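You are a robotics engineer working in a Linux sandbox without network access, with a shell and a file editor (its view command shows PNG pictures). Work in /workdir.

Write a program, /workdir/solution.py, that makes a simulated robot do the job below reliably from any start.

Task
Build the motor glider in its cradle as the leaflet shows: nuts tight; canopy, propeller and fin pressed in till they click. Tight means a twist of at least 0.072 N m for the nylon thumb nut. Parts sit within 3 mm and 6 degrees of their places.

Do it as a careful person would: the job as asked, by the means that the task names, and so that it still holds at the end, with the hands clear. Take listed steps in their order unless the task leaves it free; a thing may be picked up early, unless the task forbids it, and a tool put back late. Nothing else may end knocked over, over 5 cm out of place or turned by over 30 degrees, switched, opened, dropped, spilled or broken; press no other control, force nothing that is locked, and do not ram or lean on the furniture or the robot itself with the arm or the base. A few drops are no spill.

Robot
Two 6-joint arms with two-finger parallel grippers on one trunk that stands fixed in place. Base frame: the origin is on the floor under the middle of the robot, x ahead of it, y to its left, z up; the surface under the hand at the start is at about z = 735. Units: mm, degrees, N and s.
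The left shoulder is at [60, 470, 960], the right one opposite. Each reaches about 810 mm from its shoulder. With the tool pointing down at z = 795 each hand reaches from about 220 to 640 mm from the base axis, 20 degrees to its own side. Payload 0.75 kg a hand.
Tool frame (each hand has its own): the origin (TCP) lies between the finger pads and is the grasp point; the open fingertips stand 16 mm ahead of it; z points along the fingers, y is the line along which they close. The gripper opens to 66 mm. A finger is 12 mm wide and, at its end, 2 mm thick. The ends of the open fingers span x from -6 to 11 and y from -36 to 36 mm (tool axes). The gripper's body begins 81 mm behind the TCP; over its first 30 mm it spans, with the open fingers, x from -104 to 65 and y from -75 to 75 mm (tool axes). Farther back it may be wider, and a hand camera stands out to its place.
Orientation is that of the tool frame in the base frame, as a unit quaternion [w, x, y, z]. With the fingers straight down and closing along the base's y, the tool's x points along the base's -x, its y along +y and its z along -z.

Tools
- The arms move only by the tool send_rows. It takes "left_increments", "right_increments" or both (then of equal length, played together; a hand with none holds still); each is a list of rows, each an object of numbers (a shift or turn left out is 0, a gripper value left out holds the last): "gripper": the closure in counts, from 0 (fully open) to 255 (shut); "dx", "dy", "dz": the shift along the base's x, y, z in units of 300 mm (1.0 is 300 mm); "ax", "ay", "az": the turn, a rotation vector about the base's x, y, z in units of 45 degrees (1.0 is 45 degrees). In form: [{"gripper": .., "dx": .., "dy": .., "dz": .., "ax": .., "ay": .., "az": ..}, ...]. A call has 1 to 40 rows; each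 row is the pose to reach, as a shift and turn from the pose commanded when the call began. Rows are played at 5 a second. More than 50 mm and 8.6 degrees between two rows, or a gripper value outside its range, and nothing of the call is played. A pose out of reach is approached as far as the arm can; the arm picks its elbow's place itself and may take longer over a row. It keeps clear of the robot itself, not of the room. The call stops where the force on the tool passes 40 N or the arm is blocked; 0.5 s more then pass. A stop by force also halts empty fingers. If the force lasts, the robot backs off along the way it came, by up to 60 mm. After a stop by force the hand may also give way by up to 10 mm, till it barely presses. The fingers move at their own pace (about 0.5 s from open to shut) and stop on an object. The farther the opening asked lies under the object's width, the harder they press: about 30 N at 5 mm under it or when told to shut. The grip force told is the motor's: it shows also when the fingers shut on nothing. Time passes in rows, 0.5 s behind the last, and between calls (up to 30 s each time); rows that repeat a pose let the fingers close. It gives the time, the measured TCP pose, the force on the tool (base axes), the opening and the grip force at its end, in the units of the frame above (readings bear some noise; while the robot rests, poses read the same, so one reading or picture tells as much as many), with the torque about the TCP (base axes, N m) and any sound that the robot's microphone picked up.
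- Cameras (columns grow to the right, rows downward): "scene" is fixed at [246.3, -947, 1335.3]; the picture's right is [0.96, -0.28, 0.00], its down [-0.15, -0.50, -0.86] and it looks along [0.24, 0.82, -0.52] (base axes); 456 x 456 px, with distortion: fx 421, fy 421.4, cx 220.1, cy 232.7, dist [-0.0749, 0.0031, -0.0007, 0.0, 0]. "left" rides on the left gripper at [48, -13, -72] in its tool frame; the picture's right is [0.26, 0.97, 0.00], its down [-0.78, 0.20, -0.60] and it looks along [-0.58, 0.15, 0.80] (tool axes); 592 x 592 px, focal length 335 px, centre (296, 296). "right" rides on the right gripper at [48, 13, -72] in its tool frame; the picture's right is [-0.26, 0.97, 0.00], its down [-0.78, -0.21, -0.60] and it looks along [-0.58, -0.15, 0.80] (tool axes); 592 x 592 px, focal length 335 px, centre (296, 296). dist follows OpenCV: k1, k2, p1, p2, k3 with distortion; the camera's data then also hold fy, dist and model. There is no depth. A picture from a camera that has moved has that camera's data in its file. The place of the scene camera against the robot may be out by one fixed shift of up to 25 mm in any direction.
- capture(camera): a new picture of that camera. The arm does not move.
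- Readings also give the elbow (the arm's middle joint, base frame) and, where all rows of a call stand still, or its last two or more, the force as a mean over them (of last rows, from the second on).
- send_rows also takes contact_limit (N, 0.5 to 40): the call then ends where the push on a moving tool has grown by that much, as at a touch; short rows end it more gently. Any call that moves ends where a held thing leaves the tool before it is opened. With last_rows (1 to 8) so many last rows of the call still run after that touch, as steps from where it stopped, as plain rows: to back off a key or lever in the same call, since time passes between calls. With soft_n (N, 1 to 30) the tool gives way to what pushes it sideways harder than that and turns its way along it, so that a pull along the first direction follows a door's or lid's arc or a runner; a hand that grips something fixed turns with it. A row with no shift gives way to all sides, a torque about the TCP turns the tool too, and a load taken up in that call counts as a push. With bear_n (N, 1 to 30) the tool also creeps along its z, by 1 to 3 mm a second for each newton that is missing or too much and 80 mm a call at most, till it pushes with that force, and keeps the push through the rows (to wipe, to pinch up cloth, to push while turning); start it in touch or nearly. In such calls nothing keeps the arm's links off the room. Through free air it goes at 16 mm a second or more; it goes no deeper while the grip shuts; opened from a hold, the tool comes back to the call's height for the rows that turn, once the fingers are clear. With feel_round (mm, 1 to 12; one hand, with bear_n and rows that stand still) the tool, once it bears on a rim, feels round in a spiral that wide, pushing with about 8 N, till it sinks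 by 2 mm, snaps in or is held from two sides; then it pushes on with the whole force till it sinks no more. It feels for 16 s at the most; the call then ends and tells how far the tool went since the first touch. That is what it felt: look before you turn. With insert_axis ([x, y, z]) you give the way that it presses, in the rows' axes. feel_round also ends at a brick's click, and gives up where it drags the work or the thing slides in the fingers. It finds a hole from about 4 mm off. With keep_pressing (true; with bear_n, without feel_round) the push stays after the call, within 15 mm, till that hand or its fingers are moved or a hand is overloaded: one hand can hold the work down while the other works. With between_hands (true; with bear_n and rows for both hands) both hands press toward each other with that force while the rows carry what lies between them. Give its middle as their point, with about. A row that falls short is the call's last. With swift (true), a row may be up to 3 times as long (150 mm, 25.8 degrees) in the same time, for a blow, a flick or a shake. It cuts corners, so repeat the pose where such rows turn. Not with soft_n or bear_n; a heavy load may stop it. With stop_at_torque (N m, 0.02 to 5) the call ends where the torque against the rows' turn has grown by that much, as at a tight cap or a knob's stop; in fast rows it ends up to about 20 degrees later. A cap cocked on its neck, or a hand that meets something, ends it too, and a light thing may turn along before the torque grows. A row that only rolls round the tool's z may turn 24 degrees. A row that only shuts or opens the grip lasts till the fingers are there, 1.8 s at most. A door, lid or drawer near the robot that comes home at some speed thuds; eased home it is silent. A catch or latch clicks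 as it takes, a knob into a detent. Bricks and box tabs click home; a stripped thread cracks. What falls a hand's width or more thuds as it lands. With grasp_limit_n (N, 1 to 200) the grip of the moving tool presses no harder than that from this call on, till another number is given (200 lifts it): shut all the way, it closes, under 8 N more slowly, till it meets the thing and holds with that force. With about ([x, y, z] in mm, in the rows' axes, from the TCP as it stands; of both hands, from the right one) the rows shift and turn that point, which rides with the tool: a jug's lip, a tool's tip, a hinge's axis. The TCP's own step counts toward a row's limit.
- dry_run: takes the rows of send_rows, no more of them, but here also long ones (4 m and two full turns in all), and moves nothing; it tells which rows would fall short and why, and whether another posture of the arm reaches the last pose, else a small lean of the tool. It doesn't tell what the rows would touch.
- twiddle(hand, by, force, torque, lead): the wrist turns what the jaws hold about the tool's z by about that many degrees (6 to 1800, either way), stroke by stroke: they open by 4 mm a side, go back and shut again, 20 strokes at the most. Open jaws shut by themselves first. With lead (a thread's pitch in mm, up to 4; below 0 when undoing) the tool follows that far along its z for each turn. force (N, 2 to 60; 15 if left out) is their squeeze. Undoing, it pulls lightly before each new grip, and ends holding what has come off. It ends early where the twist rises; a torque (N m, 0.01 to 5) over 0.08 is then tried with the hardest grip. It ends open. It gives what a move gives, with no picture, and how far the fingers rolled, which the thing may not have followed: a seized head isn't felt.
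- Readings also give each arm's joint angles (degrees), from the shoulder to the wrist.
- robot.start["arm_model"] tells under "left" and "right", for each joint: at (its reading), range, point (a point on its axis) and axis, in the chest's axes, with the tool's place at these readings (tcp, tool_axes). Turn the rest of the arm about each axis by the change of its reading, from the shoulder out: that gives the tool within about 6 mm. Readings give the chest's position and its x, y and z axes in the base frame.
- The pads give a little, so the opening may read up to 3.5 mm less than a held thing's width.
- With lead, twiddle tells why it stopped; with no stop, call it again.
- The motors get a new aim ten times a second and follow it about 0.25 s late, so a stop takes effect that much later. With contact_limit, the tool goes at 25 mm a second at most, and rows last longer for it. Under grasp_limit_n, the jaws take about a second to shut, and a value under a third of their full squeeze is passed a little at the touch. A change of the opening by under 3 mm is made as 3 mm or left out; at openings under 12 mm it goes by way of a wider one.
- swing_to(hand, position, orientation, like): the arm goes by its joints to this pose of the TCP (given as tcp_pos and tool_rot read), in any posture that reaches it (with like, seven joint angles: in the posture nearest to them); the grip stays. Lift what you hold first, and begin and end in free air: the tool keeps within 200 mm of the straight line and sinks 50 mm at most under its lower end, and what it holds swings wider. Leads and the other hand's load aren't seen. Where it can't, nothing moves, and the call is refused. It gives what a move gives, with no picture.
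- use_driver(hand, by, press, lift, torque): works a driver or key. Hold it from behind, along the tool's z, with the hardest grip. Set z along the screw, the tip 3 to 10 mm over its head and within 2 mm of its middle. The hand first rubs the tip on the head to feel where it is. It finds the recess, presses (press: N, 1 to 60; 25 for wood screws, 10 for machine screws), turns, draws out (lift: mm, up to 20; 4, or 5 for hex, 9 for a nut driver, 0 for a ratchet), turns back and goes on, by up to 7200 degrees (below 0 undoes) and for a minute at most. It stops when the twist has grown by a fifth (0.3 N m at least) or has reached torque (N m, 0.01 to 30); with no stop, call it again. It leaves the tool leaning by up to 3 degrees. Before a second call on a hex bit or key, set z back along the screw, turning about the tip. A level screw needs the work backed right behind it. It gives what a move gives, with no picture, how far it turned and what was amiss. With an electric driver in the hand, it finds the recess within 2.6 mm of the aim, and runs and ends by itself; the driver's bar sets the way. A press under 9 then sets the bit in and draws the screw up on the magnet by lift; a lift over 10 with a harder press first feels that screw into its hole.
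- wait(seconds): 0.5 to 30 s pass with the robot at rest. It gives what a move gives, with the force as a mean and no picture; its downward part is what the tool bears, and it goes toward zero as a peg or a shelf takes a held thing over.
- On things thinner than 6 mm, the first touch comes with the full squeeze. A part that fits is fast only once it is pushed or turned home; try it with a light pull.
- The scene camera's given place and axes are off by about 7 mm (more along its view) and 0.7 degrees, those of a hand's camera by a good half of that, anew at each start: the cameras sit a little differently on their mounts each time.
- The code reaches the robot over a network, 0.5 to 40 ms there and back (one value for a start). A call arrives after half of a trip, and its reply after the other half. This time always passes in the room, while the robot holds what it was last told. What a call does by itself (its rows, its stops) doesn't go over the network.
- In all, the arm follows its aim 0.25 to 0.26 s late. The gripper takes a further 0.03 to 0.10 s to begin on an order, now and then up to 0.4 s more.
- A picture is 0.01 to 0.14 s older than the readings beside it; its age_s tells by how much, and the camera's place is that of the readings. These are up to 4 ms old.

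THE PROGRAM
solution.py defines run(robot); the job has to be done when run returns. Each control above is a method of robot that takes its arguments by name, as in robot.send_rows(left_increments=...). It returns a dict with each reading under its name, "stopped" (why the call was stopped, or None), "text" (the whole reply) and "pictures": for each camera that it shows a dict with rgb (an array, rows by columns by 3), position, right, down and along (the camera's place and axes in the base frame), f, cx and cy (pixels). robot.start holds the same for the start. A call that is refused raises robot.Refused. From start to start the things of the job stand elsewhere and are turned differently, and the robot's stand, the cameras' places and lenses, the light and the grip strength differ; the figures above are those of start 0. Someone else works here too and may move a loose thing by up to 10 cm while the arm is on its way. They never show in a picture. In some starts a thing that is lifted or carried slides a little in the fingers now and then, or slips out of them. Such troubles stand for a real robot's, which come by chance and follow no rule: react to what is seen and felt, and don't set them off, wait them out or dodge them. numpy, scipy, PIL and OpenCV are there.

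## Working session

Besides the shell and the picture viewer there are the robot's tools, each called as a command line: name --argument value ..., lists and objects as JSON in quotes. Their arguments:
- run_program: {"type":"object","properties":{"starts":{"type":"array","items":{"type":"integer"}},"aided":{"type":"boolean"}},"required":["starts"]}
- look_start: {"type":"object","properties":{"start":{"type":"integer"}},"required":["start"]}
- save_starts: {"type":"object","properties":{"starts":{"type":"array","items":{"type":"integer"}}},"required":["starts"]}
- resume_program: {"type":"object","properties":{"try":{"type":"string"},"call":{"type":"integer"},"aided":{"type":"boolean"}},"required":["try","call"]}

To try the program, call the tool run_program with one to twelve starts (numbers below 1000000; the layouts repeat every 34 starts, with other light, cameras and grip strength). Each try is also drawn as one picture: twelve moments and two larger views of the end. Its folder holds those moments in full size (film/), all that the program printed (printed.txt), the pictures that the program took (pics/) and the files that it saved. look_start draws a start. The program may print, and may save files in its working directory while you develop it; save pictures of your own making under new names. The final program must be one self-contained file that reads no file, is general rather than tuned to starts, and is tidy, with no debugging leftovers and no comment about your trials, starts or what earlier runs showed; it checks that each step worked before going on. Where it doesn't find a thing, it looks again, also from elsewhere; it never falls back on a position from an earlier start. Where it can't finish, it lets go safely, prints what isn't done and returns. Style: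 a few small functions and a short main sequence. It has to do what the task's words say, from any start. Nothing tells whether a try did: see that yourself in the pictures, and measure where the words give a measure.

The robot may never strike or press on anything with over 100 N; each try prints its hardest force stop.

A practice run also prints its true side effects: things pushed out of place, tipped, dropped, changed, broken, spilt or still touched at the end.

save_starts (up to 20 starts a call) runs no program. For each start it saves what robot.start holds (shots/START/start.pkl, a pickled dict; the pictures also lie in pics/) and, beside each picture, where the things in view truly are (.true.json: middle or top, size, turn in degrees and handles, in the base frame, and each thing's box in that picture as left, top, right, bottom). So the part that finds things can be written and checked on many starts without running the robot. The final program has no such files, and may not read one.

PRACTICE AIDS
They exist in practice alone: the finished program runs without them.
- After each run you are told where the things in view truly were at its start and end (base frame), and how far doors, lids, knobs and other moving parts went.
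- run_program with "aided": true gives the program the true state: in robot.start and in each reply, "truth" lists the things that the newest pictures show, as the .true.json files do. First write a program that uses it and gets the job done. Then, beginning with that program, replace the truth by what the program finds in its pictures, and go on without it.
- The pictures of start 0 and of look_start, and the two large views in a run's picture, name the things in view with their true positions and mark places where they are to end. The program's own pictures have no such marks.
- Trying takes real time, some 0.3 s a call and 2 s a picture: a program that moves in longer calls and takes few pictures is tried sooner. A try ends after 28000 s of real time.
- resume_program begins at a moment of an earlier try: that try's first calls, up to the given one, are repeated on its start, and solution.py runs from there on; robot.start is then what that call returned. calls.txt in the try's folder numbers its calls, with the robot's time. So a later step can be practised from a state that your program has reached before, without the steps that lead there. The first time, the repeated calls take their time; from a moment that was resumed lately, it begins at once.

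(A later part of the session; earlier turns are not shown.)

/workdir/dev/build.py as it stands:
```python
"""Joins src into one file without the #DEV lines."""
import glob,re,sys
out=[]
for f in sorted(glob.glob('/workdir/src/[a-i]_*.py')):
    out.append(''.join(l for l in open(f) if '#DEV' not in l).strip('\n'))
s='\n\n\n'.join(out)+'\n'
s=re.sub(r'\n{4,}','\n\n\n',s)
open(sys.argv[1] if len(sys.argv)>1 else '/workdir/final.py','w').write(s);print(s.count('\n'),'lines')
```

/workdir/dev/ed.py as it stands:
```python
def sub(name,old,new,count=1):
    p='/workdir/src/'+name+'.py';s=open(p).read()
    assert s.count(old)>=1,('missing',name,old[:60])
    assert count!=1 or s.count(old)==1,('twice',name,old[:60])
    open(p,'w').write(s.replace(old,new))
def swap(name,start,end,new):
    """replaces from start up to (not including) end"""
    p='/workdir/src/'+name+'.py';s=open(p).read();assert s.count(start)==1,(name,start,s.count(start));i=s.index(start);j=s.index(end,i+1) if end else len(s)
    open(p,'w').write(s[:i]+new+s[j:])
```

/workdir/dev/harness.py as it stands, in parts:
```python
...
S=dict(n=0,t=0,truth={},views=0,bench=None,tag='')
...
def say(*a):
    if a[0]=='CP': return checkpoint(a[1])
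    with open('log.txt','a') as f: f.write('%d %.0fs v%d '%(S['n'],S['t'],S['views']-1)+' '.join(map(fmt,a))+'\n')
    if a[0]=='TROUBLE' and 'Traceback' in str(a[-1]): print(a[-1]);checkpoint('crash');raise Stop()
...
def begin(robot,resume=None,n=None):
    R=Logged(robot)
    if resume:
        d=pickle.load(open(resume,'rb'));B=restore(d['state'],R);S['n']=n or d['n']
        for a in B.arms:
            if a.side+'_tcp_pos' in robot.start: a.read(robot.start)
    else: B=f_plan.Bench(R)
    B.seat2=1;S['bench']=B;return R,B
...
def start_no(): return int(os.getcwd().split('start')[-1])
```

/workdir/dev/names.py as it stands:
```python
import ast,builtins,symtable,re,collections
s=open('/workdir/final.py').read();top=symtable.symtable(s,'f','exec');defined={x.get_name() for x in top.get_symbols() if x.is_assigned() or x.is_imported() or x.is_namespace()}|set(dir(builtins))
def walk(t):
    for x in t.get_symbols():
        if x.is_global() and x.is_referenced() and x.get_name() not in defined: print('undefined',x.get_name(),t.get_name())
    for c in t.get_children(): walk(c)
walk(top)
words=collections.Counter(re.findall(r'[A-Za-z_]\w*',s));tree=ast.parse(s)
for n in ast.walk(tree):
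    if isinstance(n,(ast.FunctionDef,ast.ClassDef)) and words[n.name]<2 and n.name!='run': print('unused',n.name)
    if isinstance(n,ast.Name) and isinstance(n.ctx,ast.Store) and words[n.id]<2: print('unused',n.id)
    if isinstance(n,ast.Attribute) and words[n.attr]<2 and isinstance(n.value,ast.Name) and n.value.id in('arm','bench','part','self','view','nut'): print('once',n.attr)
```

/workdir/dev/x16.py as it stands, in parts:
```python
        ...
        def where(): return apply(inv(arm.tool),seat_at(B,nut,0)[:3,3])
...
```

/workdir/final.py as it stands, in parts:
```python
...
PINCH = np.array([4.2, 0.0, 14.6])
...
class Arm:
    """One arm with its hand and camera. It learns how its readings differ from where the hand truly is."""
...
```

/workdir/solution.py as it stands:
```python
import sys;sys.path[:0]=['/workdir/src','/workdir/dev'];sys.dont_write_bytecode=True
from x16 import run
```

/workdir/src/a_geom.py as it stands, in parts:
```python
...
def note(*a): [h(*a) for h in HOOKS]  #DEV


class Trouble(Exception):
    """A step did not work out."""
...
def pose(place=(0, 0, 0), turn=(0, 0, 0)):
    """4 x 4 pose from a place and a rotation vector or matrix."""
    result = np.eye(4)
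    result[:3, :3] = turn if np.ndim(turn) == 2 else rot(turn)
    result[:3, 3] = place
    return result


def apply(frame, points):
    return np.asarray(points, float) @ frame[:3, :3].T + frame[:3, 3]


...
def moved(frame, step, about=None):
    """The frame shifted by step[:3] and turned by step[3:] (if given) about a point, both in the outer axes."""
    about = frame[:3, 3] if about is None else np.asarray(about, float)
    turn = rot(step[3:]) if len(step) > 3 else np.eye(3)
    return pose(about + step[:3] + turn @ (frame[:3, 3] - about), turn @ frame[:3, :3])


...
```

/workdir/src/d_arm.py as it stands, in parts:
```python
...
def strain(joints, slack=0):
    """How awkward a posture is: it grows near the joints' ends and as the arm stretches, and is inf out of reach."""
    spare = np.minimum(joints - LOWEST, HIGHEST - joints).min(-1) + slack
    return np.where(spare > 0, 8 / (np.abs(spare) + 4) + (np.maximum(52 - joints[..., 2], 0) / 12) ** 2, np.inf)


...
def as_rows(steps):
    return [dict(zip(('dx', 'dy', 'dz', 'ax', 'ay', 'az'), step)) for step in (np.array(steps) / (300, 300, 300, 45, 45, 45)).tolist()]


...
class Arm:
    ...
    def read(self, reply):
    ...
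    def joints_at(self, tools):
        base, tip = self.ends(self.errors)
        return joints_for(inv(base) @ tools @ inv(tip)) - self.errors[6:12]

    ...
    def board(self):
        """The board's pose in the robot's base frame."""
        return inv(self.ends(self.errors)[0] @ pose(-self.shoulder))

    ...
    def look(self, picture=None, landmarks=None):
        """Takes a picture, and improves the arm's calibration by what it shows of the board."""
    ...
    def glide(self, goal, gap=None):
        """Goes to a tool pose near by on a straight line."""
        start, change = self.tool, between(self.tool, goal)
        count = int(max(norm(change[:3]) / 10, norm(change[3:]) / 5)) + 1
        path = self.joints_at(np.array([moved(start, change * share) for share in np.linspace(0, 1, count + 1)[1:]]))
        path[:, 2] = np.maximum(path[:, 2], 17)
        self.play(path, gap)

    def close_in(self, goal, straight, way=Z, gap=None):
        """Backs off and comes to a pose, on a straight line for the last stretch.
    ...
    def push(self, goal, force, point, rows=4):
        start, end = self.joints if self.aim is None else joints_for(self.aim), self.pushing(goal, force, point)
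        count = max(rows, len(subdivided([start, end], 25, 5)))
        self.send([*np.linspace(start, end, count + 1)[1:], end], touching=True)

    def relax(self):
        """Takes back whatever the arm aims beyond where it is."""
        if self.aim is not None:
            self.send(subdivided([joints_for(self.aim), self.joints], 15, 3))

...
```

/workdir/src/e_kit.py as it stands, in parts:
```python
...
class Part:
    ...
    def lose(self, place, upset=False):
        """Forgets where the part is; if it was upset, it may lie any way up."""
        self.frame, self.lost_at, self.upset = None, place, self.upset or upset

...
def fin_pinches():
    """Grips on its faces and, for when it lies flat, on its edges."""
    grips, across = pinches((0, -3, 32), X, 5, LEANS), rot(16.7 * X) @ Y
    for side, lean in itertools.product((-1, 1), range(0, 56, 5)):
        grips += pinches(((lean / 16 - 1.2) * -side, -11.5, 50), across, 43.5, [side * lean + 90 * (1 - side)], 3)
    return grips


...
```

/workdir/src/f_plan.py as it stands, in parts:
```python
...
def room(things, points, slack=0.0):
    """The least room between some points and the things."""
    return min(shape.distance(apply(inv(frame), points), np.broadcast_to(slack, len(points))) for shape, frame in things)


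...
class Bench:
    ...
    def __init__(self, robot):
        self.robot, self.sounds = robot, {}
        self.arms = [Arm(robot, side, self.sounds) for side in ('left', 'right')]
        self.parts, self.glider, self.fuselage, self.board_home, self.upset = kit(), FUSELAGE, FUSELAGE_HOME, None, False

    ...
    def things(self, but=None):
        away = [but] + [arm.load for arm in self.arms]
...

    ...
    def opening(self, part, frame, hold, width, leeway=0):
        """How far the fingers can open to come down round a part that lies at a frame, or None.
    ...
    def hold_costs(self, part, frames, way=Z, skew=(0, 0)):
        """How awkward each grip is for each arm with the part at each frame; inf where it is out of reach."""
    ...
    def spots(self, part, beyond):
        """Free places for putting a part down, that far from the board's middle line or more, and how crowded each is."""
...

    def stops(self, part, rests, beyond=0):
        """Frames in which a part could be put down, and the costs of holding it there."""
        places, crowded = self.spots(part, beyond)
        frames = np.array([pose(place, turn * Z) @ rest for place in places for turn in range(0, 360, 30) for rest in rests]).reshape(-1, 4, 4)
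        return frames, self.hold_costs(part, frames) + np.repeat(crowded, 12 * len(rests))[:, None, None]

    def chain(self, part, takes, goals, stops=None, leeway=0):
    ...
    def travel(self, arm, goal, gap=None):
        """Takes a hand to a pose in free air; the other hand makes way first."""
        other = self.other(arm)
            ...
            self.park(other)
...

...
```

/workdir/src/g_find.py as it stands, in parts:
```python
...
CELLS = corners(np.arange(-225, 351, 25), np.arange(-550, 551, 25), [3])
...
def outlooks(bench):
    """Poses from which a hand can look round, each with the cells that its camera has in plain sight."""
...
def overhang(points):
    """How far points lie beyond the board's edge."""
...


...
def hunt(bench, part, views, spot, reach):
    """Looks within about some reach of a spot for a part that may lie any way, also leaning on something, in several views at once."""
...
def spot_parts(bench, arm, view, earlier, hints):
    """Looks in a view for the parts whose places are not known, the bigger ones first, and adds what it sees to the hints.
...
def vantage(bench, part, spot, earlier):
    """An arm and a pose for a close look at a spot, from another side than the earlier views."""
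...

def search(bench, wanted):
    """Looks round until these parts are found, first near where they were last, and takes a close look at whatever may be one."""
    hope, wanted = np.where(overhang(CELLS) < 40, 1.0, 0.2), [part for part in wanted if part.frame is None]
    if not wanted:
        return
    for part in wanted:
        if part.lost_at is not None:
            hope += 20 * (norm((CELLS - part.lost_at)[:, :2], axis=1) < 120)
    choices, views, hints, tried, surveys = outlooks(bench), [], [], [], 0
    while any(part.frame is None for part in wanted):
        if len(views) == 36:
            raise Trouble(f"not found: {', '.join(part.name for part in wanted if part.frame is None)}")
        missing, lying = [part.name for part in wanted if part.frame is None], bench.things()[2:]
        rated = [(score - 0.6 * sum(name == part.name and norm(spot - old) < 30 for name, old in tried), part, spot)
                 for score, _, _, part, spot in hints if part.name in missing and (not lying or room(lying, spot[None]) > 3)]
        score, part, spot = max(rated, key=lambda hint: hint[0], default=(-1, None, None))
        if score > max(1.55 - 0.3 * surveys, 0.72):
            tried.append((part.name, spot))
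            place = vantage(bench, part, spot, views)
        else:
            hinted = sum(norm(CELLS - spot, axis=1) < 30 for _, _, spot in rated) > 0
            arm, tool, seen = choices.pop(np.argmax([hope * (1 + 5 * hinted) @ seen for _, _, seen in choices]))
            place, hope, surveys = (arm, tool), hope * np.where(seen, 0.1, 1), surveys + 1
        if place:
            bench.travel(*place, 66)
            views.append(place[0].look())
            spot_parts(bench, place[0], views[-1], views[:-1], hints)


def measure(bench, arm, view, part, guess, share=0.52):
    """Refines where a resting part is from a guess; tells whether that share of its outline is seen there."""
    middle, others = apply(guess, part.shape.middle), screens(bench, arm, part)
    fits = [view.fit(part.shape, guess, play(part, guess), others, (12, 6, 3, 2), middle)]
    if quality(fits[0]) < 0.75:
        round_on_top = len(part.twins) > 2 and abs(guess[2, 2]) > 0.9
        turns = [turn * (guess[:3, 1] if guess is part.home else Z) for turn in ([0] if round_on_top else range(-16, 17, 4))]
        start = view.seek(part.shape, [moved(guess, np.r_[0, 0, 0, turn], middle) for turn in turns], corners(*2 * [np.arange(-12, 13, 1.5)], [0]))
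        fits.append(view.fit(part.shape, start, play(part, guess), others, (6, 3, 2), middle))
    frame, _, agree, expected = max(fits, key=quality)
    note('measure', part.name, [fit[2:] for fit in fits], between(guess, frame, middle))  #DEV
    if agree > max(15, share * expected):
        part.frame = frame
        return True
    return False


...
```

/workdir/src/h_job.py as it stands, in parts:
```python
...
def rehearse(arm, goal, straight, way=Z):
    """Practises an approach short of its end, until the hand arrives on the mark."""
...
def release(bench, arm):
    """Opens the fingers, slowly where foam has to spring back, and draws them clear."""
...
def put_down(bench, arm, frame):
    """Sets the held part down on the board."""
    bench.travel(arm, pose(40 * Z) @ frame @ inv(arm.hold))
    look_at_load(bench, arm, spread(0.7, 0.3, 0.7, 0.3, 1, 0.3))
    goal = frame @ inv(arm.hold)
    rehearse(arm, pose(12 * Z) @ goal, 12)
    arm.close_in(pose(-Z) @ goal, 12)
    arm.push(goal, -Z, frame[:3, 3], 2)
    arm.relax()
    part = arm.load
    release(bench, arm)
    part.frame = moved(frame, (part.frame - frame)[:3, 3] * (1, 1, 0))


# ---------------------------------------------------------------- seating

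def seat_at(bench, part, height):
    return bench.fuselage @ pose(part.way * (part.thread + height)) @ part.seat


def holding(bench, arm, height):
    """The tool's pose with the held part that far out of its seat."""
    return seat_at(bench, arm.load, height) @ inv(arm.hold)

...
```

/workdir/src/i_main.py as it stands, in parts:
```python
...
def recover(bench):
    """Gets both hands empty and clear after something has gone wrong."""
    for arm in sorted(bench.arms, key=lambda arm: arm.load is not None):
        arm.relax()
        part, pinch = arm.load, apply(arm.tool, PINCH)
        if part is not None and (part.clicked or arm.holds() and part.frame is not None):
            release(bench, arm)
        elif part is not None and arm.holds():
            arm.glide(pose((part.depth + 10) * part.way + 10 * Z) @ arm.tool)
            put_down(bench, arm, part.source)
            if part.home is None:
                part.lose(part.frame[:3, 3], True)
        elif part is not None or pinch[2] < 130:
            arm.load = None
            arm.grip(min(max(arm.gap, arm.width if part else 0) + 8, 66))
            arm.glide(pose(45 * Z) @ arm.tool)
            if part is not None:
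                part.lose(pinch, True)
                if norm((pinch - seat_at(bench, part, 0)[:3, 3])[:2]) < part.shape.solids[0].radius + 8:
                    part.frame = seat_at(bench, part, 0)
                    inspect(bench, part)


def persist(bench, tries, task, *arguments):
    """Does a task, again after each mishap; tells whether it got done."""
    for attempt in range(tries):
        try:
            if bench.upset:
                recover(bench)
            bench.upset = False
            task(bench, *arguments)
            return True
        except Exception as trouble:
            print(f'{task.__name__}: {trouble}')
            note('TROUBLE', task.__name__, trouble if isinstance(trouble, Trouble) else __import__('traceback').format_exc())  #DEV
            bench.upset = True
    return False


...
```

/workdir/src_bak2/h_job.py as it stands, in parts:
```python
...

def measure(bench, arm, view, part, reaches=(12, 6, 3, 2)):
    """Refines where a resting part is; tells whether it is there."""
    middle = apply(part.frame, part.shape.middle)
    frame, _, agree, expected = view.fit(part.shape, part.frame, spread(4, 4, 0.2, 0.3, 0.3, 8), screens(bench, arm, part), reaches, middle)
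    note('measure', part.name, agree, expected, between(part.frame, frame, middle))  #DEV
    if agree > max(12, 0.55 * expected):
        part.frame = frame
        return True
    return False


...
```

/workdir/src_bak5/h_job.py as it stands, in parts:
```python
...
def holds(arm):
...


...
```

```bash
cd /workdir/dev; python - <<'E'
from ed import *
sub('e_kit',"-side, -11.5, 50), across","-side, -13.2, 49.5), across")
swap('g_find','def search(bench, wanted):','def measure(bench, arm','''def follow_up(bench, part, views, hints, spot):
    """Hunts for a part that isn't seen lying in any plain way: at a spot just looked at, or anywhere once there are views enough."""
    if spot is not None:
        hints.append(hunt(bench, part, views, spot, 15))
    elif len(views) >= (2 if part.upset else 10):
        hints.append(hunt(bench, part, views, np.zeros(3) if part.lost_at is None else part.lost_at, 400))
    if hints and hints[-1].sure and hints[-1].part is part:
        part.frame = hints[-1].frame
        note('hunted', part.name, hints[-1].score, hints[-1].spot, part.frame[2, :3])  #DEV


def search(bench, wanted):
    """Looks round until these parts are found, first near where they were last, and takes a close look at whatever may be one."""
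    hope, missing = np.where(overhang(CELLS) < 40, 1.0, 0.2), [part for part in wanted if part.frame is None]
    if not missing:
        return
    for part in missing:
        if part.lost_at is not None:
            hope += 20 * (norm((CELLS - part.lost_at)[:, :2], axis=1) < 120)
    choices, views, hints, tried, surveys = outlooks(bench), [], [], [], 0
    while missing := {part.name: part for part in wanted[::-1] if part.frame is None}:
        if len(views) == 36:
            raise Trouble(f"not found: {', '.join(missing)}")
        lying = bench.things()[2:]
        rated = [(score - 0.6 * sum(name == part.name and norm(spot - old) < 30 for name, old in tried), part.name, spot)
                 for score, _, _, part, spot in hints if part.name in missing and (not lying or room(lying, spot[None]) > 3)]
        score, name, spot = max(rated, key=lambda hint: hint[0], default=(-1, None, None))
        if score > max(1.55 - 0.3 * surveys, 0.72):
            tried.append((name, spot))
            place, sought = vantage(bench, missing[name], spot, views), [missing[name]]
        else:
            hinted = sum(norm(CELLS - spot, axis=1) < 30 for _, _, spot in rated) > 0
            arm, tool, seen = choices.pop(np.argmax([hope * (1 + 5 * hinted) @ seen for _, _, seen in choices]))
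            place, sought, spot, hope, surveys = (arm, tool), missing.values(), None, hope * np.where(seen, 0.1, 1), surveys + 1
        if place:
            bench.travel(*place, 66)
            views.append(place[0].look())
            spot_parts(bench, place[0], views[-1], views[:-1], hints)
            for part in sought:
                if part.frame is None:
                    follow_up(bench, part, views, hints, spot)


''')
sub('g_find','''    if spot is not None:
        hints.append(hunt(bench, part, views, spot, 15))
    elif len(views) >= (2 if part.upset else 10):
        hints.append(hunt(bench, part, views, np.zeros(3) if part.lost_at is None else part.lost_at, 400))
    if hints and hints[-1].sure and hints[-1].part is part:
        part.frame = hints[-1].frame
        note('hunted', part.name, hints[-1].score, hints[-1].spot, part.frame[2, :3])  #DEV
''','''    if spot is None and len(views) < (2 if part.upset else 10):
        return
    hints.append(hunt(bench, part, views, *((part.lost_at, 400) if spot is None else (spot, 15))))
    if hints[-1].sure:
        part.frame = hints[-1].frame
        note('hunted', part.name, hints[-1].score, hints[-1].spot, part.frame[2, :3])  #DEV
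''')
sub('g_find',"hunt(bench, part, views, *((part.lost_at, 400) if spot is None else (spot, 15)))","hunt(bench, part, views, *((0 * X if part.lost_at is None else part.lost_at, 400) if spot is None else (spot, 15)))")
sub('h_job','''    rehearse(arm, pose(12 * Z) @ goal, 12)
    arm.close_in(pose(-Z) @ goal, 12)
    arm.push(goal, -Z, frame[:3, 3], 2)
    arm.relax()
    part = arm.load
    release(bench, arm)
    part.frame = moved(frame, (part.frame - frame)[:3, 3] * (1, 1, 0))
''','''    rehearse(arm, pose(12 * Z) @ goal, 12)
    part, part.frame = arm.load, frame
    arm.close_in(pose(-Z) @ goal, 12)
    arm.push(goal, -Z, frame[:3, 3], 2)
    arm.relax()
    release(bench, arm)
    part.frame = moved(frame, (part.frame - frame)[:3, 3] * (1, 1, 0))


def unload(bench, arm):
    """Puts the held part back where it came from or, if the grip doesn't suit that, on the handiest free place."""
    part = arm.load
    frames = np.array([part.source, *bench.lays(part, part.steady)[0]])
    tools = frames @ inv(arm.hold)
    costs = strain(arm.joints_at(tools)) + 10 * tools[:, 2, 2] + 4 * (np.arange(len(frames)) > 0)
    suits = (frame for frame in frames[np.argsort(costs)[:40]] if bench.opening(part, frame, inv(arm.hold), arm.width, 2))
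    put_down(bench, arm, next(suits, part.source))
''')
sub('f_plan','''    def stops(self, part, rests, beyond=0):
        """Frames in which a part could be put down, and the costs of holding it there."""
        places, crowded = self.spots(part, beyond)
        frames = np.array([pose(place, turn * Z) @ rest for place in places for turn in range(0, 360, 30) for rest in rests]).reshape(-1, 4, 4)
        return frames, self.hold_costs(part, frames) + np.repeat(crowded, 12 * len(rests))[:, None, None]
''','''    def lays(self, part, rests, beyond=0):
        """Frames in which a part could be put down, and how crowded each is."""
        places, crowded = self.spots(part, beyond)
        frames = [pose(place, turn * Z) @ rest for place in places for turn in range(0, 360, 30) for rest in rests]
        return np.reshape(frames, (-1, 4, 4)), np.repeat(crowded, 12 * len(rests))

    def stops(self, part, rests, beyond=0):
        """Frames in which a part could be put down, and the costs of holding it there."""
        frames, crowded = self.lays(part, rests, beyond)
        return frames, self.hold_costs(part, frames) + crowded[:, None, None]
''')
sub('i_main','''        if part is not None and (part.clicked or arm.holds() and part.frame is not None):
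            release(bench, arm)
        elif part is not None and arm.holds():
            arm.glide(pose((part.depth + 10) * part.way + 10 * Z) @ arm.tool)
            put_down(bench, arm, part.source)
            if part.home is None:
                part.lose(part.frame[:3, 3], True)
''','''        if part is not None and (part.clicked or arm.holds() and (part.frame is not None or bench.upset > 3)):
            release(bench, arm)
        elif part is not None and arm.holds():
            arm.glide(pose((part.depth + 10) * part.way + 10 * Z) @ arm.tool)
            unload(bench, arm)
            if part.home is None:
                part.lose(part.frame[:3, 3], True)
''')
sub('i_main',"            bench.upset = False\n","            bench.upset = 0\n")
sub('i_main',"            bench.upset = True\n","            bench.upset += 1\n")
sub('f_plan',"kit(), FUSELAGE, FUSELAGE_HOME, None, False","kit(), FUSELAGE, FUSELAGE_HOME, None, 0")
E
grep -n "part, part.frame = arm.load" ../src/h_job.py
```

```text
97:    part, part.frame = arm.load, frame
```

```bash
cd /workdir/dev; python - <<'E'
from ed import *
sub('h_job',"    part, part.frame = arm.load, frame\n","    part.frame = frame\n")
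sub('h_job','''    """Sets the held part down on the board."""
''','''    """Sets the held part down on the board."""
    part = arm.load
''')
E
cat so.py; python so.py 048 | cut -c1-220; grep -h "left the tool" ../runs/048_start197/log.txt | cut -c1-250 | head -5
```

```text
import sys,glob,re,pickle,numpy as np
tot=0;starts=0
for f in sorted(sum([glob.glob('/workdir/runs/%s_*/log.txt'%r) for r in sys.argv[1:]],[])):
    name=None;held=None;last='';picks=0;ev=[]
    for l in open(f):
        w=l.split()
        if w[3]=='PLAN': name=w[4]
        if w[3]=='gripped': held=int(w[1][:-1]);picks+=1
        if w[3] in('seated','PLAN','CHECKPOINT') and 'over' not in l: held=None
        if w[3]=='TROUBLE':
            if held is not None and ('left the tool' in l or 'slipped' in l): ev.append('%s@%ds(%s,%s)'%(name,int(w[1][:-1])-held,last,w[2]))
            held=None
        if w[3] not in('look','!!','load','glider','TROUBLE'): last=w[3]
    tot+=picks;starts+=1
    if ev: print(f.split('/')[-2],picks,*ev)
print(starts,tot)
048_start193 13 wing@19s(offset,v131)
048_start194 13 battery@2s(lift,v22)
048_start195 12 tailplane@15s(rehearsed,v87)
048_start197 10 tailplane@15s(rehearsed,v109)
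12 148
359 733s v109 !! stopped in row 10 (right hand): the held thing left the tool; the commanded pose is now the measured one {}
359 733s v109 TROUBLE install stopped in row 10 (right hand): the held thing left the tool; the commanded pose is now the measured one
```

```bash
cd /workdir/dev; cat > x17.py <<'E'
from harness import *
import i_main,h_job,d_arm
from i_main import *
def inject(B,names,rng):
    due={}
    rows0=d_arm.Arm.rows
    def rows(self,steps,gap=None,**o):
        p=self.load
        if p is not None and p.name in names and p.frame is None and not p.clicked:
            due.setdefault(p.name,S['t']+rng.uniform(1,17))
            if S['t']+len(steps)/5>due[p.name] and len(steps)>3 and gap is None:
                k=int(np.clip((due[p.name]-S['t'])*5,1,len(steps)-2));names.remove(p.name);self.load=None
                st=[*steps[:k+2],steps[k+1],steps[k+1],steps[k+1]];st=st[:40]
                rr=d_arm.as_rows(st)
                for i,r in enumerate(rr):
                    if i>=k-1: r['gripper']=int(np.clip((66.2-self.width-7)/0.2612,0,255))
                self.read(self.robot.send_rows(**{self.side+'_increments':rr}))
                self.read(self.robot.send_rows(**{self.side+'_increments':[dict(gripper=255)]*3}))
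                self.load=p;self.aim=None
                say('INJECT',p.name,apply(self.tool,PINCH),self.gap)
                return 'stopped in row 3: the held thing left the tool'
        return rows0(self,steps,gap,**o)
    d_arm.Arm.rows=rows
    return rows0
def build(bench):
    for part in bench.parts:
        if part.name=='propeller':
            for nut in bench.parts[-2:]: persist(bench,3,keep_in_reach,nut)
        for i in range(5):
            if persist(bench,1,install,part): persist(bench,1,secure);break
def run(robot):
    R,B=begin(robot);S['limit']=2400;t0=time.time();rng=np.random.default_rng(start_no())
    names=[*rng.choice(['propeller','tailplane','fin','wing'],3,replace=False),rng.choice(['battery','receiver','servo','canopy','nut'])]
    rows0=inject(B,list(map(str,names)),rng)
    i_main.Bench=lambda robot:B;i_main.build=build
    try: i_main.run(R)
    except Stop: say('STOPPED');print('STOPPED', [p.name for p in B.parts if not p.done])
    d_arm.Arm.rows=rows0
    print('cpu %.0f real %.0f sim %.0f'%(time.process_time(),time.time()-t0,S['t']))
E
cd ..; sed -i 's/from x[0-9]* import/from x17 import/' solution.py; cat solution.py; python dev/build.py; python dev/names.py
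```

```text
import sys;sys.path[:0]=['/workdir/src','/workdir/dev'];sys.dont_write_bytecode=True
from x17 import run
2274 lines
```

run_program --starts '[205,207,208,209,211,212,213,215]' --aided true

```text
start 205: the program ran to its end; ended at 1603 s after 665 calls; force stops 0; side effects: none; picture: runs/051_start205/film.png
truly, at the start (base frame, mm): slim battery middle [521.0, 176.0, 757.0], turned 65.0 degrees; glider receiver middle [714.0, 311.0, 745.0], turned 149.0 degrees; tail servo middle [319.0, -157.0, 760.0], turned 113.0 degrees; tail servo middle [471.0, -497.0, 760.0], turned 147.0 degrees; glider wing middle [390.0, -70.0, 769.0], turned 0.0 degrees; glider tailplane middle [525.0, -354.0, 759.0], turned -90.0 degrees; glider canopy middle [615.0, 215.0, 759.0], turned -90.0 degrees; glider fin middle [605.0, -458.0, 789.0], turned -90.0 degrees; glider propeller middle [507.0, 311.0, 768.0], turned -180.0 degrees; glider fuselage middle [520.0, -74.0, 815.0], turned -90.0 degrees; blue project board middle [505.0, -70.0, 771.0], turned -90.0 degrees
truly, at the end (base frame, mm): tail servo middle [525.0, -137.0, 814.0], turned -89.0 degrees; tail servo middle [525.0, -105.0, 814.0], turned -89.0 degrees; glider wing middle [523.0, -37.0, 837.0], turned -89.0 degrees; glider tailplane middle [528.0, -241.0, 813.0], turned -89.0 degrees; glider canopy middle [521.0, 57.0, 824.0], turned -89.0 degrees; nylon thumb nut middle [523.0, -16.0, 842.0], turned 90.0 degrees; nylon thumb nut middle [524.0, -60.0, 842.0], turned -3.0 degrees; glider fin middle [476.0, -399.0, 749.0], turned -5.0 degrees; glider propeller middle [520.0, 145.0, 803.0], turned -179.0 degrees; racing drone middle [458.0, 731.0, 963.0], turned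 -2.0 degrees; drone prop middle [113.0, 668.0, 953.0], turned 8.0 degrees
install: stopped in row 4 (left hand): the held thing left the tool; the commanded pose is now the measured one
keep_in_reach: stopped in row 3: the held thing left the tool
install: stopped in row 3: the held thing left the tool
install: the tailplane is not seen in its seat
install: the fin is not where it was
install: stopped in row 3: the held thing left the tool
install: the hand does not get there
install: the fin was missed
install: the fin was missed
install: the wing is not seen in its seat
Not done: propeller, fin
cpu 119 real 3783 sim 1603

start 207: the program ran to its end; ended at 2403 s after 1031 calls; force stops 1, the hardest at 40 N; side effects: none; picture: runs/051_start207/film.png
truly, at the start (base frame, mm): slim battery middle [534.0, 296.0, 757.0], turned -26.0 degrees; glider receiver middle [701.0, 365.0, 757.0], turned 109.0 degrees; tail servo middle [535.0, -372.0, 760.0], turned -40.0 degrees; tail servo middle [522.0, -201.0, 760.0], turned 33.0 degrees; glider wing middle [440.0, -20.0, 769.0], turned 0.0 degrees; glider tailplane middle [575.0, -304.0, 759.0], turned -90.0 degrees; glider canopy middle [594.0, 207.0, 759.0], turned -170.0 degrees; nylon thumb nut middle [636.0, 384.0, 753.0], turned 153.0 degrees; glider fin middle [655.0, -408.0, 789.0], turned -90.0 degrees; glider propeller middle [557.0, 361.0, 768.0], turned -180.0 degrees; glider fuselage middle [570.0, -24.0, 815.0], turned -90.0 degrees; blue project board middle [555.0, -20.0, 771.0], turned -90.0 degrees
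truly, at the end (base frame, mm): tail servo middle [426.0, -163.0, 824.0], turned -91.0 degrees; tail servo middle [427.0, -131.0, 822.0], turned -91.0 degrees; glider wing middle [381.0, 47.0, 814.0], turned -42.0 degrees; glider tailplane middle [351.0, -208.0, 753.0], turned -61.0 degrees; glider canopy middle [432.0, 31.0, 822.0], turned -94.0 degrees; nylon thumb nut middle [366.0, 95.0, 754.0], turned 90.0 degrees; nylon thumb nut middle [425.0, -29.0, 836.0], turned -177.0 degrees; glider fin middle [402.0, -134.0, 749.0], turned 163.0 degrees; glider propeller middle [424.0, 155.0, 763.0], turned -175.0 degrees; glider fuselage middle [428.0, -96.0, 821.0], turned -91.0 degrees; blue project board middle [415.0, -20.0, 771.0], turned -88.0 degrees
install: stopped in row 3: the held thing left the tool
install: stopped in row 3: the held thing left the tool
install: the tailplane is not seen in its seat
install: the tailplane does not sit right
install: the tailplane does not sit right
install: the tailplane does not sit right
install: the fin sits badly in the fingers
install: the fin is not seen in its seat
install: the fin is not where it was
install: the fin cannot be reached
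install: the fin cannot be reached
install: the wing does not sit right
install: the wing does not sit right
install: the wing does not sit right
install: the wing does not sit right
install: the wing does not sit right
install: stopped in row 3: the held thing left the tool
install: the nut is not seen in its seat
install: the nut does not sit right
install: the nut is not seen in its seat
install: stopped in row 16 (left hand): the force on the tool passed its limit at 40 N (the readings are from after the stop); the commanded pose is now the measured one
install: the nut is not seen in its seat
install: not found: nut
install: not found: nut
STOPPED ['tailplane', 'fin', 'wing', 'nut', 'nut']
cpu 312 real 5124 sim 2403

start 208: the program ran to its end; ended at 1731 s after 787 calls; force stops 0; side effects: none; picture: runs/051_start208/film.png
truly, at the start (base frame, mm): slim battery middle [452.0, 332.0, 757.0], turned -142.0 degrees; glider receiver middle [658.0, 428.0, 757.0], turned -88.0 degrees; tail servo middle [454.0, -312.0, 760.0], turned -64.0 degrees; tail servo middle [533.0, -208.0, 760.0], turned -56.0 degrees; glider wing middle [440.0, -20.0, 769.0], turned 0.0 degrees; glider tailplane middle [575.0, -304.0, 759.0], turned -90.0 degrees; glider canopy middle [625.0, 221.0, 759.0], turned -19.0 degrees; nylon thumb nut middle [764.0, 352.0, 741.0], turned 150.0 degrees; glider fin middle [655.0, -408.0, 789.0], turned -90.0 degrees; glider propeller middle [557.0, 361.0, 768.0], turned -180.0 degrees; glider fuselage middle [570.0, -24.0, 815.0], turned -90.0 degrees; blue project board middle [555.0, -20.0, 771.0], turned -90.0 degrees
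truly, at the end (base frame, mm): tail servo middle [574.0, -84.0, 814.0], turned -87.0 degrees; tail servo middle [574.0, -51.0, 814.0], turned -88.0 degrees; glider wing middle [570.0, 15.0, 837.0], turned -88.0 degrees; glider tailplane middle [578.0, -188.0, 813.0], turned -89.0 degrees; glider canopy middle [568.0, 109.0, 824.0], turned -88.0 degrees; nylon thumb nut middle [572.0, -7.0, 842.0], turned -148.0 degrees; nylon thumb nut middle [570.0, 37.0, 842.0], turned 5.0 degrees; glider fin middle [661.0, -492.0, 741.0], turned 99.0 degrees; glider propeller middle [565.0, 198.0, 803.0], turned -178.0 degrees; carbon arm middle [299.0, 684.0, 952.0], turned 3.0 degrees; racing drone middle [508.0, 781.0, 963.0], turned -2.0 degrees; drone prop middle [163.0, 718.0, 953.0], turned 8.0 degrees
install: stopped in row 3: the held thing left the tool
install: the receiver does not sit right
install: the receiver does not sit right
install: the receiver does not sit right
install: the receiver does not sit right
secure: stopped in row 3 (left hand): the arm was blocked; the commanded pose is now the measured one
install: stopped in row 3: the held thing left the tool
install: the tailplane is not seen in its seat
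install: stopped in row 3: the held thing left the tool
install: the fin cannot be reached
install: the fin cannot be reached
install: the fin cannot be reached
install: the fin cannot be reached
install: the wing sits badly in the fingers
Not done: receiver, propeller, fin
cpu 122 real 4036 sim 1731

start 209: the program ran to its end; ended at 1709 s after 680 calls; force stops 0; side effects: none; picture: runs/051_start209/film.png
truly, at the start (base frame, mm): slim battery middle [544.0, 440.0, 753.0], turned 118.0 degrees; glider receiver middle [746.0, 358.0, 757.0], turned -102.0 degrees; tail servo middle [530.0, -357.0, 760.0], turned -171.0 degrees; tail servo middle [425.0, -465.0, 760.0], turned 89.0 degrees; glider wing middle [440.0, -20.0, 769.0], turned 0.0 degrees; glider tailplane middle [575.0, -304.0, 759.0], turned -90.0 degrees; glider canopy middle [606.0, 279.0, 759.0], turned 92.0 degrees; nylon thumb nut middle [625.0, -150.0, 753.0], turned 38.0 degrees; glider fin middle [655.0, -408.0, 789.0], turned -90.0 degrees; glider propeller middle [557.0, 361.0, 768.0], turned -180.0 degrees; glider fuselage middle [570.0, -24.0, 815.0], turned -90.0 degrees; blue project board middle [555.0, -20.0, 771.0], turned -90.0 degrees
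truly, at the end (base frame, mm): slim battery middle [514.0, 462.0, 743.0], turned 33.0 degrees; tail servo middle [570.0, -10.0, 813.0], turned -88.0 degrees; tail servo middle [572.0, -42.0, 813.0], turned -88.0 degrees; glider wing middle [569.0, 58.0, 837.0], turned -88.0 degrees; glider tailplane middle [575.0, -146.0, 812.0], turned -88.0 degrees; glider canopy middle [565.0, 152.0, 824.0], turned -89.0 degrees; nylon thumb nut middle [569.0, 35.0, 841.0], turned 109.0 degrees; nylon thumb nut middle [635.0, -138.0, 753.0], turned 41.0 degrees; glider fin middle [576.0, -150.0, 840.0], turned -89.0 degrees; glider propeller middle [562.0, 240.0, 804.0], turned -178.0 degrees; carbon arm middle [299.0, 684.0, 952.0], turned 3.0 degrees; racing drone middle [508.0, 781.0, 963.0], turned -2.0 degrees; drone prop middle [163.0, 718.0, 953.0], turned 8.0 degrees
install: the battery sits badly in the fingers
install: the battery sits badly in the fingers
install: the battery sits badly in the fingers
install: the battery sits badly in the fingers
install: the battery sits badly in the fingers
install: stopped in row 3: the held thing left the tool
install: stopped in row 3: the held thing left the tool
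install: stopped in row 3: the held thing left the tool
install: the tailplane is not seen in its seat
install: the nut cannot be reached
install: the nut cannot be reached
install: the nut cannot be reached
install: the nut cannot be reached
install: the nut cannot be reached
Not done: battery, propeller, nut
cpu 936 real 4194 sim 1708

start 211: the program ran to its end; ended at 2403 s after 920 calls; force stops 0; side effects: none; picture: runs/051_start211/film.png
truly, at the start (base frame, mm): slim battery middle [469.0, 41.0, 757.0], turned -103.0 degrees; glider receiver middle [564.0, 410.0, 757.0], turned 140.0 degrees; tail servo middle [399.0, -322.0, 760.0], turned 123.0 degrees; tail servo middle [420.0, -411.0, 760.0], turned -13.0 degrees; glider wing middle [390.0, -20.0, 769.0], turned 0.0 degrees; glider tailplane middle [525.0, -304.0, 759.0], turned -90.0 degrees; glider canopy middle [571.0, 259.0, 759.0], turned -141.0 degrees; nylon thumb nut middle [662.0, 352.0, 753.0], turned 113.0 degrees; nylon thumb nut middle [593.0, -69.0, 753.0], turned -76.0 degrees; glider fin middle [605.0, -408.0, 789.0], turned -90.0 degrees; glider propeller middle [507.0, 361.0, 768.0], turned -180.0 degrees; glider fuselage middle [520.0, -24.0, 815.0], turned -90.0 degrees; blue project board middle [505.0, -20.0, 771.0], turned -90.0 degrees
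truly, at the end (base frame, mm): tail servo middle [438.0, -85.0, 814.0], turned -89.0 degrees; glider wing middle [609.0, -5.0, 786.0], turned -74.0 degrees; glider tailplane middle [440.0, -190.0, 813.0], turned -90.0 degrees; glider canopy middle [436.0, 109.0, 823.0], turned -90.0 degrees; nylon thumb nut middle [437.0, 36.0, 842.0], turned -81.0 degrees; nylon thumb nut middle [516.0, -64.0, 753.0], turned -75.0 degrees; glider fin middle [440.0, -193.0, 842.0], turned -90.0 degrees; glider propeller middle [435.0, 197.0, 803.0], turned -179.0 degrees; glider fuselage middle [438.0, -18.0, 815.0], turned -89.0 degrees; blue project board middle [423.0, -18.0, 771.0], turned -89.0 degrees; glider leaflet middle [964.0, 5.0, 868.0], turned -88.0 degrees; racing drone middle [458.0, 781.0, 963.0], turned -2.0 degrees
install: stopped in row 3: the held thing left the tool
install: the receiver is not where it was
install: not found: receiver
install: not found: receiver
install: not found: receiver
install: stopped in row 3: the held thing left the tool
install: stopped in row 3: the held thing left the tool
install: the tailplane is not seen in its seat
install: stopped in row 3: the held thing left the tool
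install: the wing is not seen in its seat
install: the wing was missed
install: the wing was missed
install: the hand does not get there
install: stopped in row 9 (left hand): the held thing left the tool; the commanded pose is now the measured one
install: the nut cannot be reached
install: not found: nut
install: the nut cannot be reached
STOPPED ['receiver', 'wing', 'nut']
cpu 946 real 5088 sim 2403

start 212: the program ran to its end; ended at 2405 s after 1025 calls; force stops 2, the hardest at 47 N; side effects: none; picture: runs/051_start212/film.png
truly, at the start (base frame, mm): slim battery middle [451.0, 350.0, 757.0], turned 102.0 degrees; glider receiver middle [698.0, 555.0, 742.0], turned -173.0 degrees; tail servo middle [400.0, -295.0, 760.0], turned 62.0 degrees; tail servo middle [454.0, -257.0, 760.0], turned -4.0 degrees; glider wing middle [440.0, 80.0, 769.0], turned 0.0 degrees; glider tailplane middle [575.0, -204.0, 759.0], turned -90.0 degrees; glider canopy middle [613.0, 357.0, 759.0], turned 25.0 degrees; nylon thumb nut middle [712.0, 438.0, 753.0], turned 104.0 degrees; nylon thumb nut middle [626.0, -274.0, 753.0], turned 19.0 degrees; glider fin middle [655.0, -308.0, 789.0], turned -90.0 degrees; glider propeller middle [557.0, 461.0, 768.0], turned -180.0 degrees; glider fuselage middle [570.0, 76.0, 815.0], turned -90.0 degrees; blue project board middle [555.0, 80.0, 771.0], turned -90.0 degrees
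truly, at the end (base frame, mm): tail servo middle [656.0, 415.0, 778.0], turned -69.0 degrees; tail servo middle [667.0, 385.0, 778.0], turned -69.0 degrees; glider wing middle [533.0, 35.0, 757.0], turned -170.0 degrees; glider tailplane middle [705.0, 288.0, 777.0], turned -69.0 degrees; glider canopy middle [597.0, 566.0, 789.0], turned -71.0 degrees; nylon thumb nut middle [624.0, 498.0, 806.0], turned 108.0 degrees; nylon thumb nut middle [436.0, 128.0, 753.0], turned 2.0 degrees; glider fin middle [707.0, 285.0, 806.0], turned -69.0 degrees; glider propeller middle [565.0, 648.0, 767.0], turned -159.0 degrees; blue project board middle [420.0, 75.0, 771.0], turned -92.0 degrees; glider fuselage middle [643.0, 448.0, 779.0], turned -69.0 degrees; racing drone middle [508.0, 881.0, 963.0], turned -2.0 degrees
install: stopped in row 3: the held thing left the tool
install: stopped in row 25 (left hand): the force on the tool passed its limit at 47 N (the readings are from after the stop); the commanded pose is now the measured one
install: stopped in row 3: the held thing left the tool
secure: stopped in row 3 (left hand): the arm was blocked; the commanded pose is now the measured one
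install: stopped in row 3: the held thing left the tool
install: the tailplane sits badly in the fingers
install: the fin is not where it was
install: stopped in row 3: the held thing left the tool
install: the wing cannot be reached
install: the wing cannot be reached
install: the wing cannot be reached
install: the wing was missed
install: the nut is not on its stud
install: the nut does not go in
install: stopped in row 14 (left hand): the force on the tool passed its limit at 40 N (the readings are from after the stop); the commanded pose is now the measured one
install: not found: nut
install: not found: nut
install: the nut is not seen in its seat
install: not found: nut
STOPPED ['propeller', 'wing', 'nut', 'nut']
cpu 364 real 4941 sim 2405

start 213: the program ran to its end; ended at 1686 s after 723 calls; force stops 0; side effects: none; picture: runs/051_start213/film.png
truly, at the start (base frame, mm): slim battery middle [597.0, 455.0, 743.0], turned -17.0 degrees; glider receiver middle [696.0, 355.0, 757.0], turned -113.0 degrees; tail servo middle [462.0, -399.0, 760.0], turned 143.0 degrees; tail servo middle [490.0, -442.0, 760.0], turned -14.0 degrees; glider wing middle [440.0, -20.0, 769.0], turned 0.0 degrees; glider tailplane middle [575.0, -304.0, 759.0], turned -90.0 degrees; glider canopy middle [593.0, 262.0, 759.0], turned -83.0 degrees; nylon thumb nut middle [664.0, 77.0, 753.0], turned -147.0 degrees; nylon thumb nut middle [631.0, -64.0, 753.0], turned -79.0 degrees; glider fin middle [655.0, -408.0, 789.0], turned -90.0 degrees; glider propeller middle [557.0, 361.0, 768.0], turned -180.0 degrees; glider fuselage middle [570.0, -24.0, 815.0], turned -90.0 degrees; blue project board middle [555.0, -20.0, 771.0], turned -90.0 degrees
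truly, at the end (base frame, mm): tail servo middle [574.0, -83.0, 814.0], turned -89.0 degrees; tail servo middle [573.0, -51.0, 814.0], turned -89.0 degrees; glider wing middle [570.0, 15.0, 837.0], turned -88.0 degrees; glider tailplane middle [483.0, -189.0, 749.0], turned -72.0 degrees; glider canopy middle [569.0, 110.0, 825.0], turned -89.0 degrees; nylon thumb nut middle [571.0, 37.0, 842.0], turned 82.0 degrees; nylon thumb nut middle [572.0, -7.0, 842.0], turned -15.0 degrees; glider fin middle [628.0, -169.0, 749.0], turned -32.0 degrees; glider propeller middle [572.0, 170.0, 760.0], turned 180.0 degrees; carbon arm middle [299.0, 684.0, 952.0], turned 3.0 degrees; racing drone middle [508.0, 781.0, 963.0], turned -2.0 degrees; drone prop middle [163.0, 718.0, 953.0], turned 8.0 degrees; drone prop middle [696.0, 709.0, 953.0], turned -7.0 degrees
install: stopped in row 3: the held thing left the tool
install: stopped in row 3: the held thing left the tool
install: stopped in row 3: the held thing left the tool
install: the fin is not where it was
install: the fin does not go in
secure: the fin is not seen in its seat
install: stopped in row 3: the held thing left the tool
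install: the wing sits badly in the fingers
install: the wing sits badly in the fingers
secure: the propeller is not seen in its seat
Not done: canopy, propeller, fin
cpu 82 real 3918 sim 1686

start 215: the program ran to its end; ended at 2400 s after 1105 calls; force stops 2, the hardest at 42 N; side effects: none; picture: runs/051_start215/film.png
truly, at the start (base frame, mm): slim battery middle [466.0, 348.0, 757.0], turned 122.0 degrees; glider receiver middle [643.0, 236.0, 757.0], turned 51.0 degrees; tail servo middle [459.0, -469.0, 760.0], turned -128.0 degrees; tail servo middle [438.0, -335.0, 760.0], turned -105.0 degrees; glider wing middle [440.0, -20.0, 769.0], turned 0.0 degrees; glider tailplane middle [575.0, -304.0, 759.0], turned -90.0 degrees; glider canopy middle [749.0, 373.0, 759.0], turned -164.0 degrees; nylon thumb nut middle [725.0, -430.0, 753.0], turned 57.0 degrees; glider fin middle [655.0, -408.0, 789.0], turned -90.0 degrees; glider propeller middle [557.0, 361.0, 768.0], turned -180.0 degrees; carbon arm middle [299.0, 684.0, 952.0], turned 3.0 degrees; racing drone middle [508.0, 781.0, 963.0], turned -2.0 degrees; drone prop middle [696.0, 709.0, 953.0], turned -7.0 degrees
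truly, at the end (base frame, mm): tail servo middle [433.0, -111.0, 823.0], turned -88.0 degrees; glider wing middle [431.0, -44.0, 858.0], turned -90.0 degrees; glider tailplane middle [347.0, -189.0, 749.0], turned -55.0 degrees; nylon thumb nut middle [604.0, -421.0, 753.0], turned 59.0 degrees; glider fin middle [460.0, -407.0, 749.0], turned -3.0 degrees; glider propeller middle [421.0, 270.0, 760.0], turned -178.0 degrees; glider fuselage middle [431.0, -44.0, 821.0], turned -88.0 degrees; blue project board middle [415.0, -19.0, 771.0], turned -88.0 degrees
install: the canopy does not sit right
install: the canopy is not where it was
install: not found: canopy
install: not found: canopy
install: the canopy is not seen in its seat
install: stopped in row 3: the held thing left the tool
install: the propeller does not go in
install: stopped in row 5 (left hand): the held thing left the tool; the commanded pose is now the measured one
install: the propeller does not go in
install: the propeller does not go in
install: stopped in row 3: the held thing left the tool
install: the tailplane is not seen in its seat
install: stopped in row 11 (right hand): the force on the tool passed its limit at 41 N (the readings are from after the stop); the commanded pose is now the measured one
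install: stopped in row 11 (right hand): the force on the tool passed its limit at 42 N (the readings are from after the stop); the commanded pose is now the measured one
install: the tailplane is not seen in its seat
install: stopped in row 3: the held thing left the tool
install: the fin is not seen in its seat
install: the fin was missed
install: the fin was missed
install: the fin is not where it was
install: the wing does not go in
install: the wing is not seen in its seat
STOPPED ['canopy', 'propeller', 'tailplane', 'fin', 'wing', 'nut', 'nut']
cpu 433 real 5767 sim 2400
```

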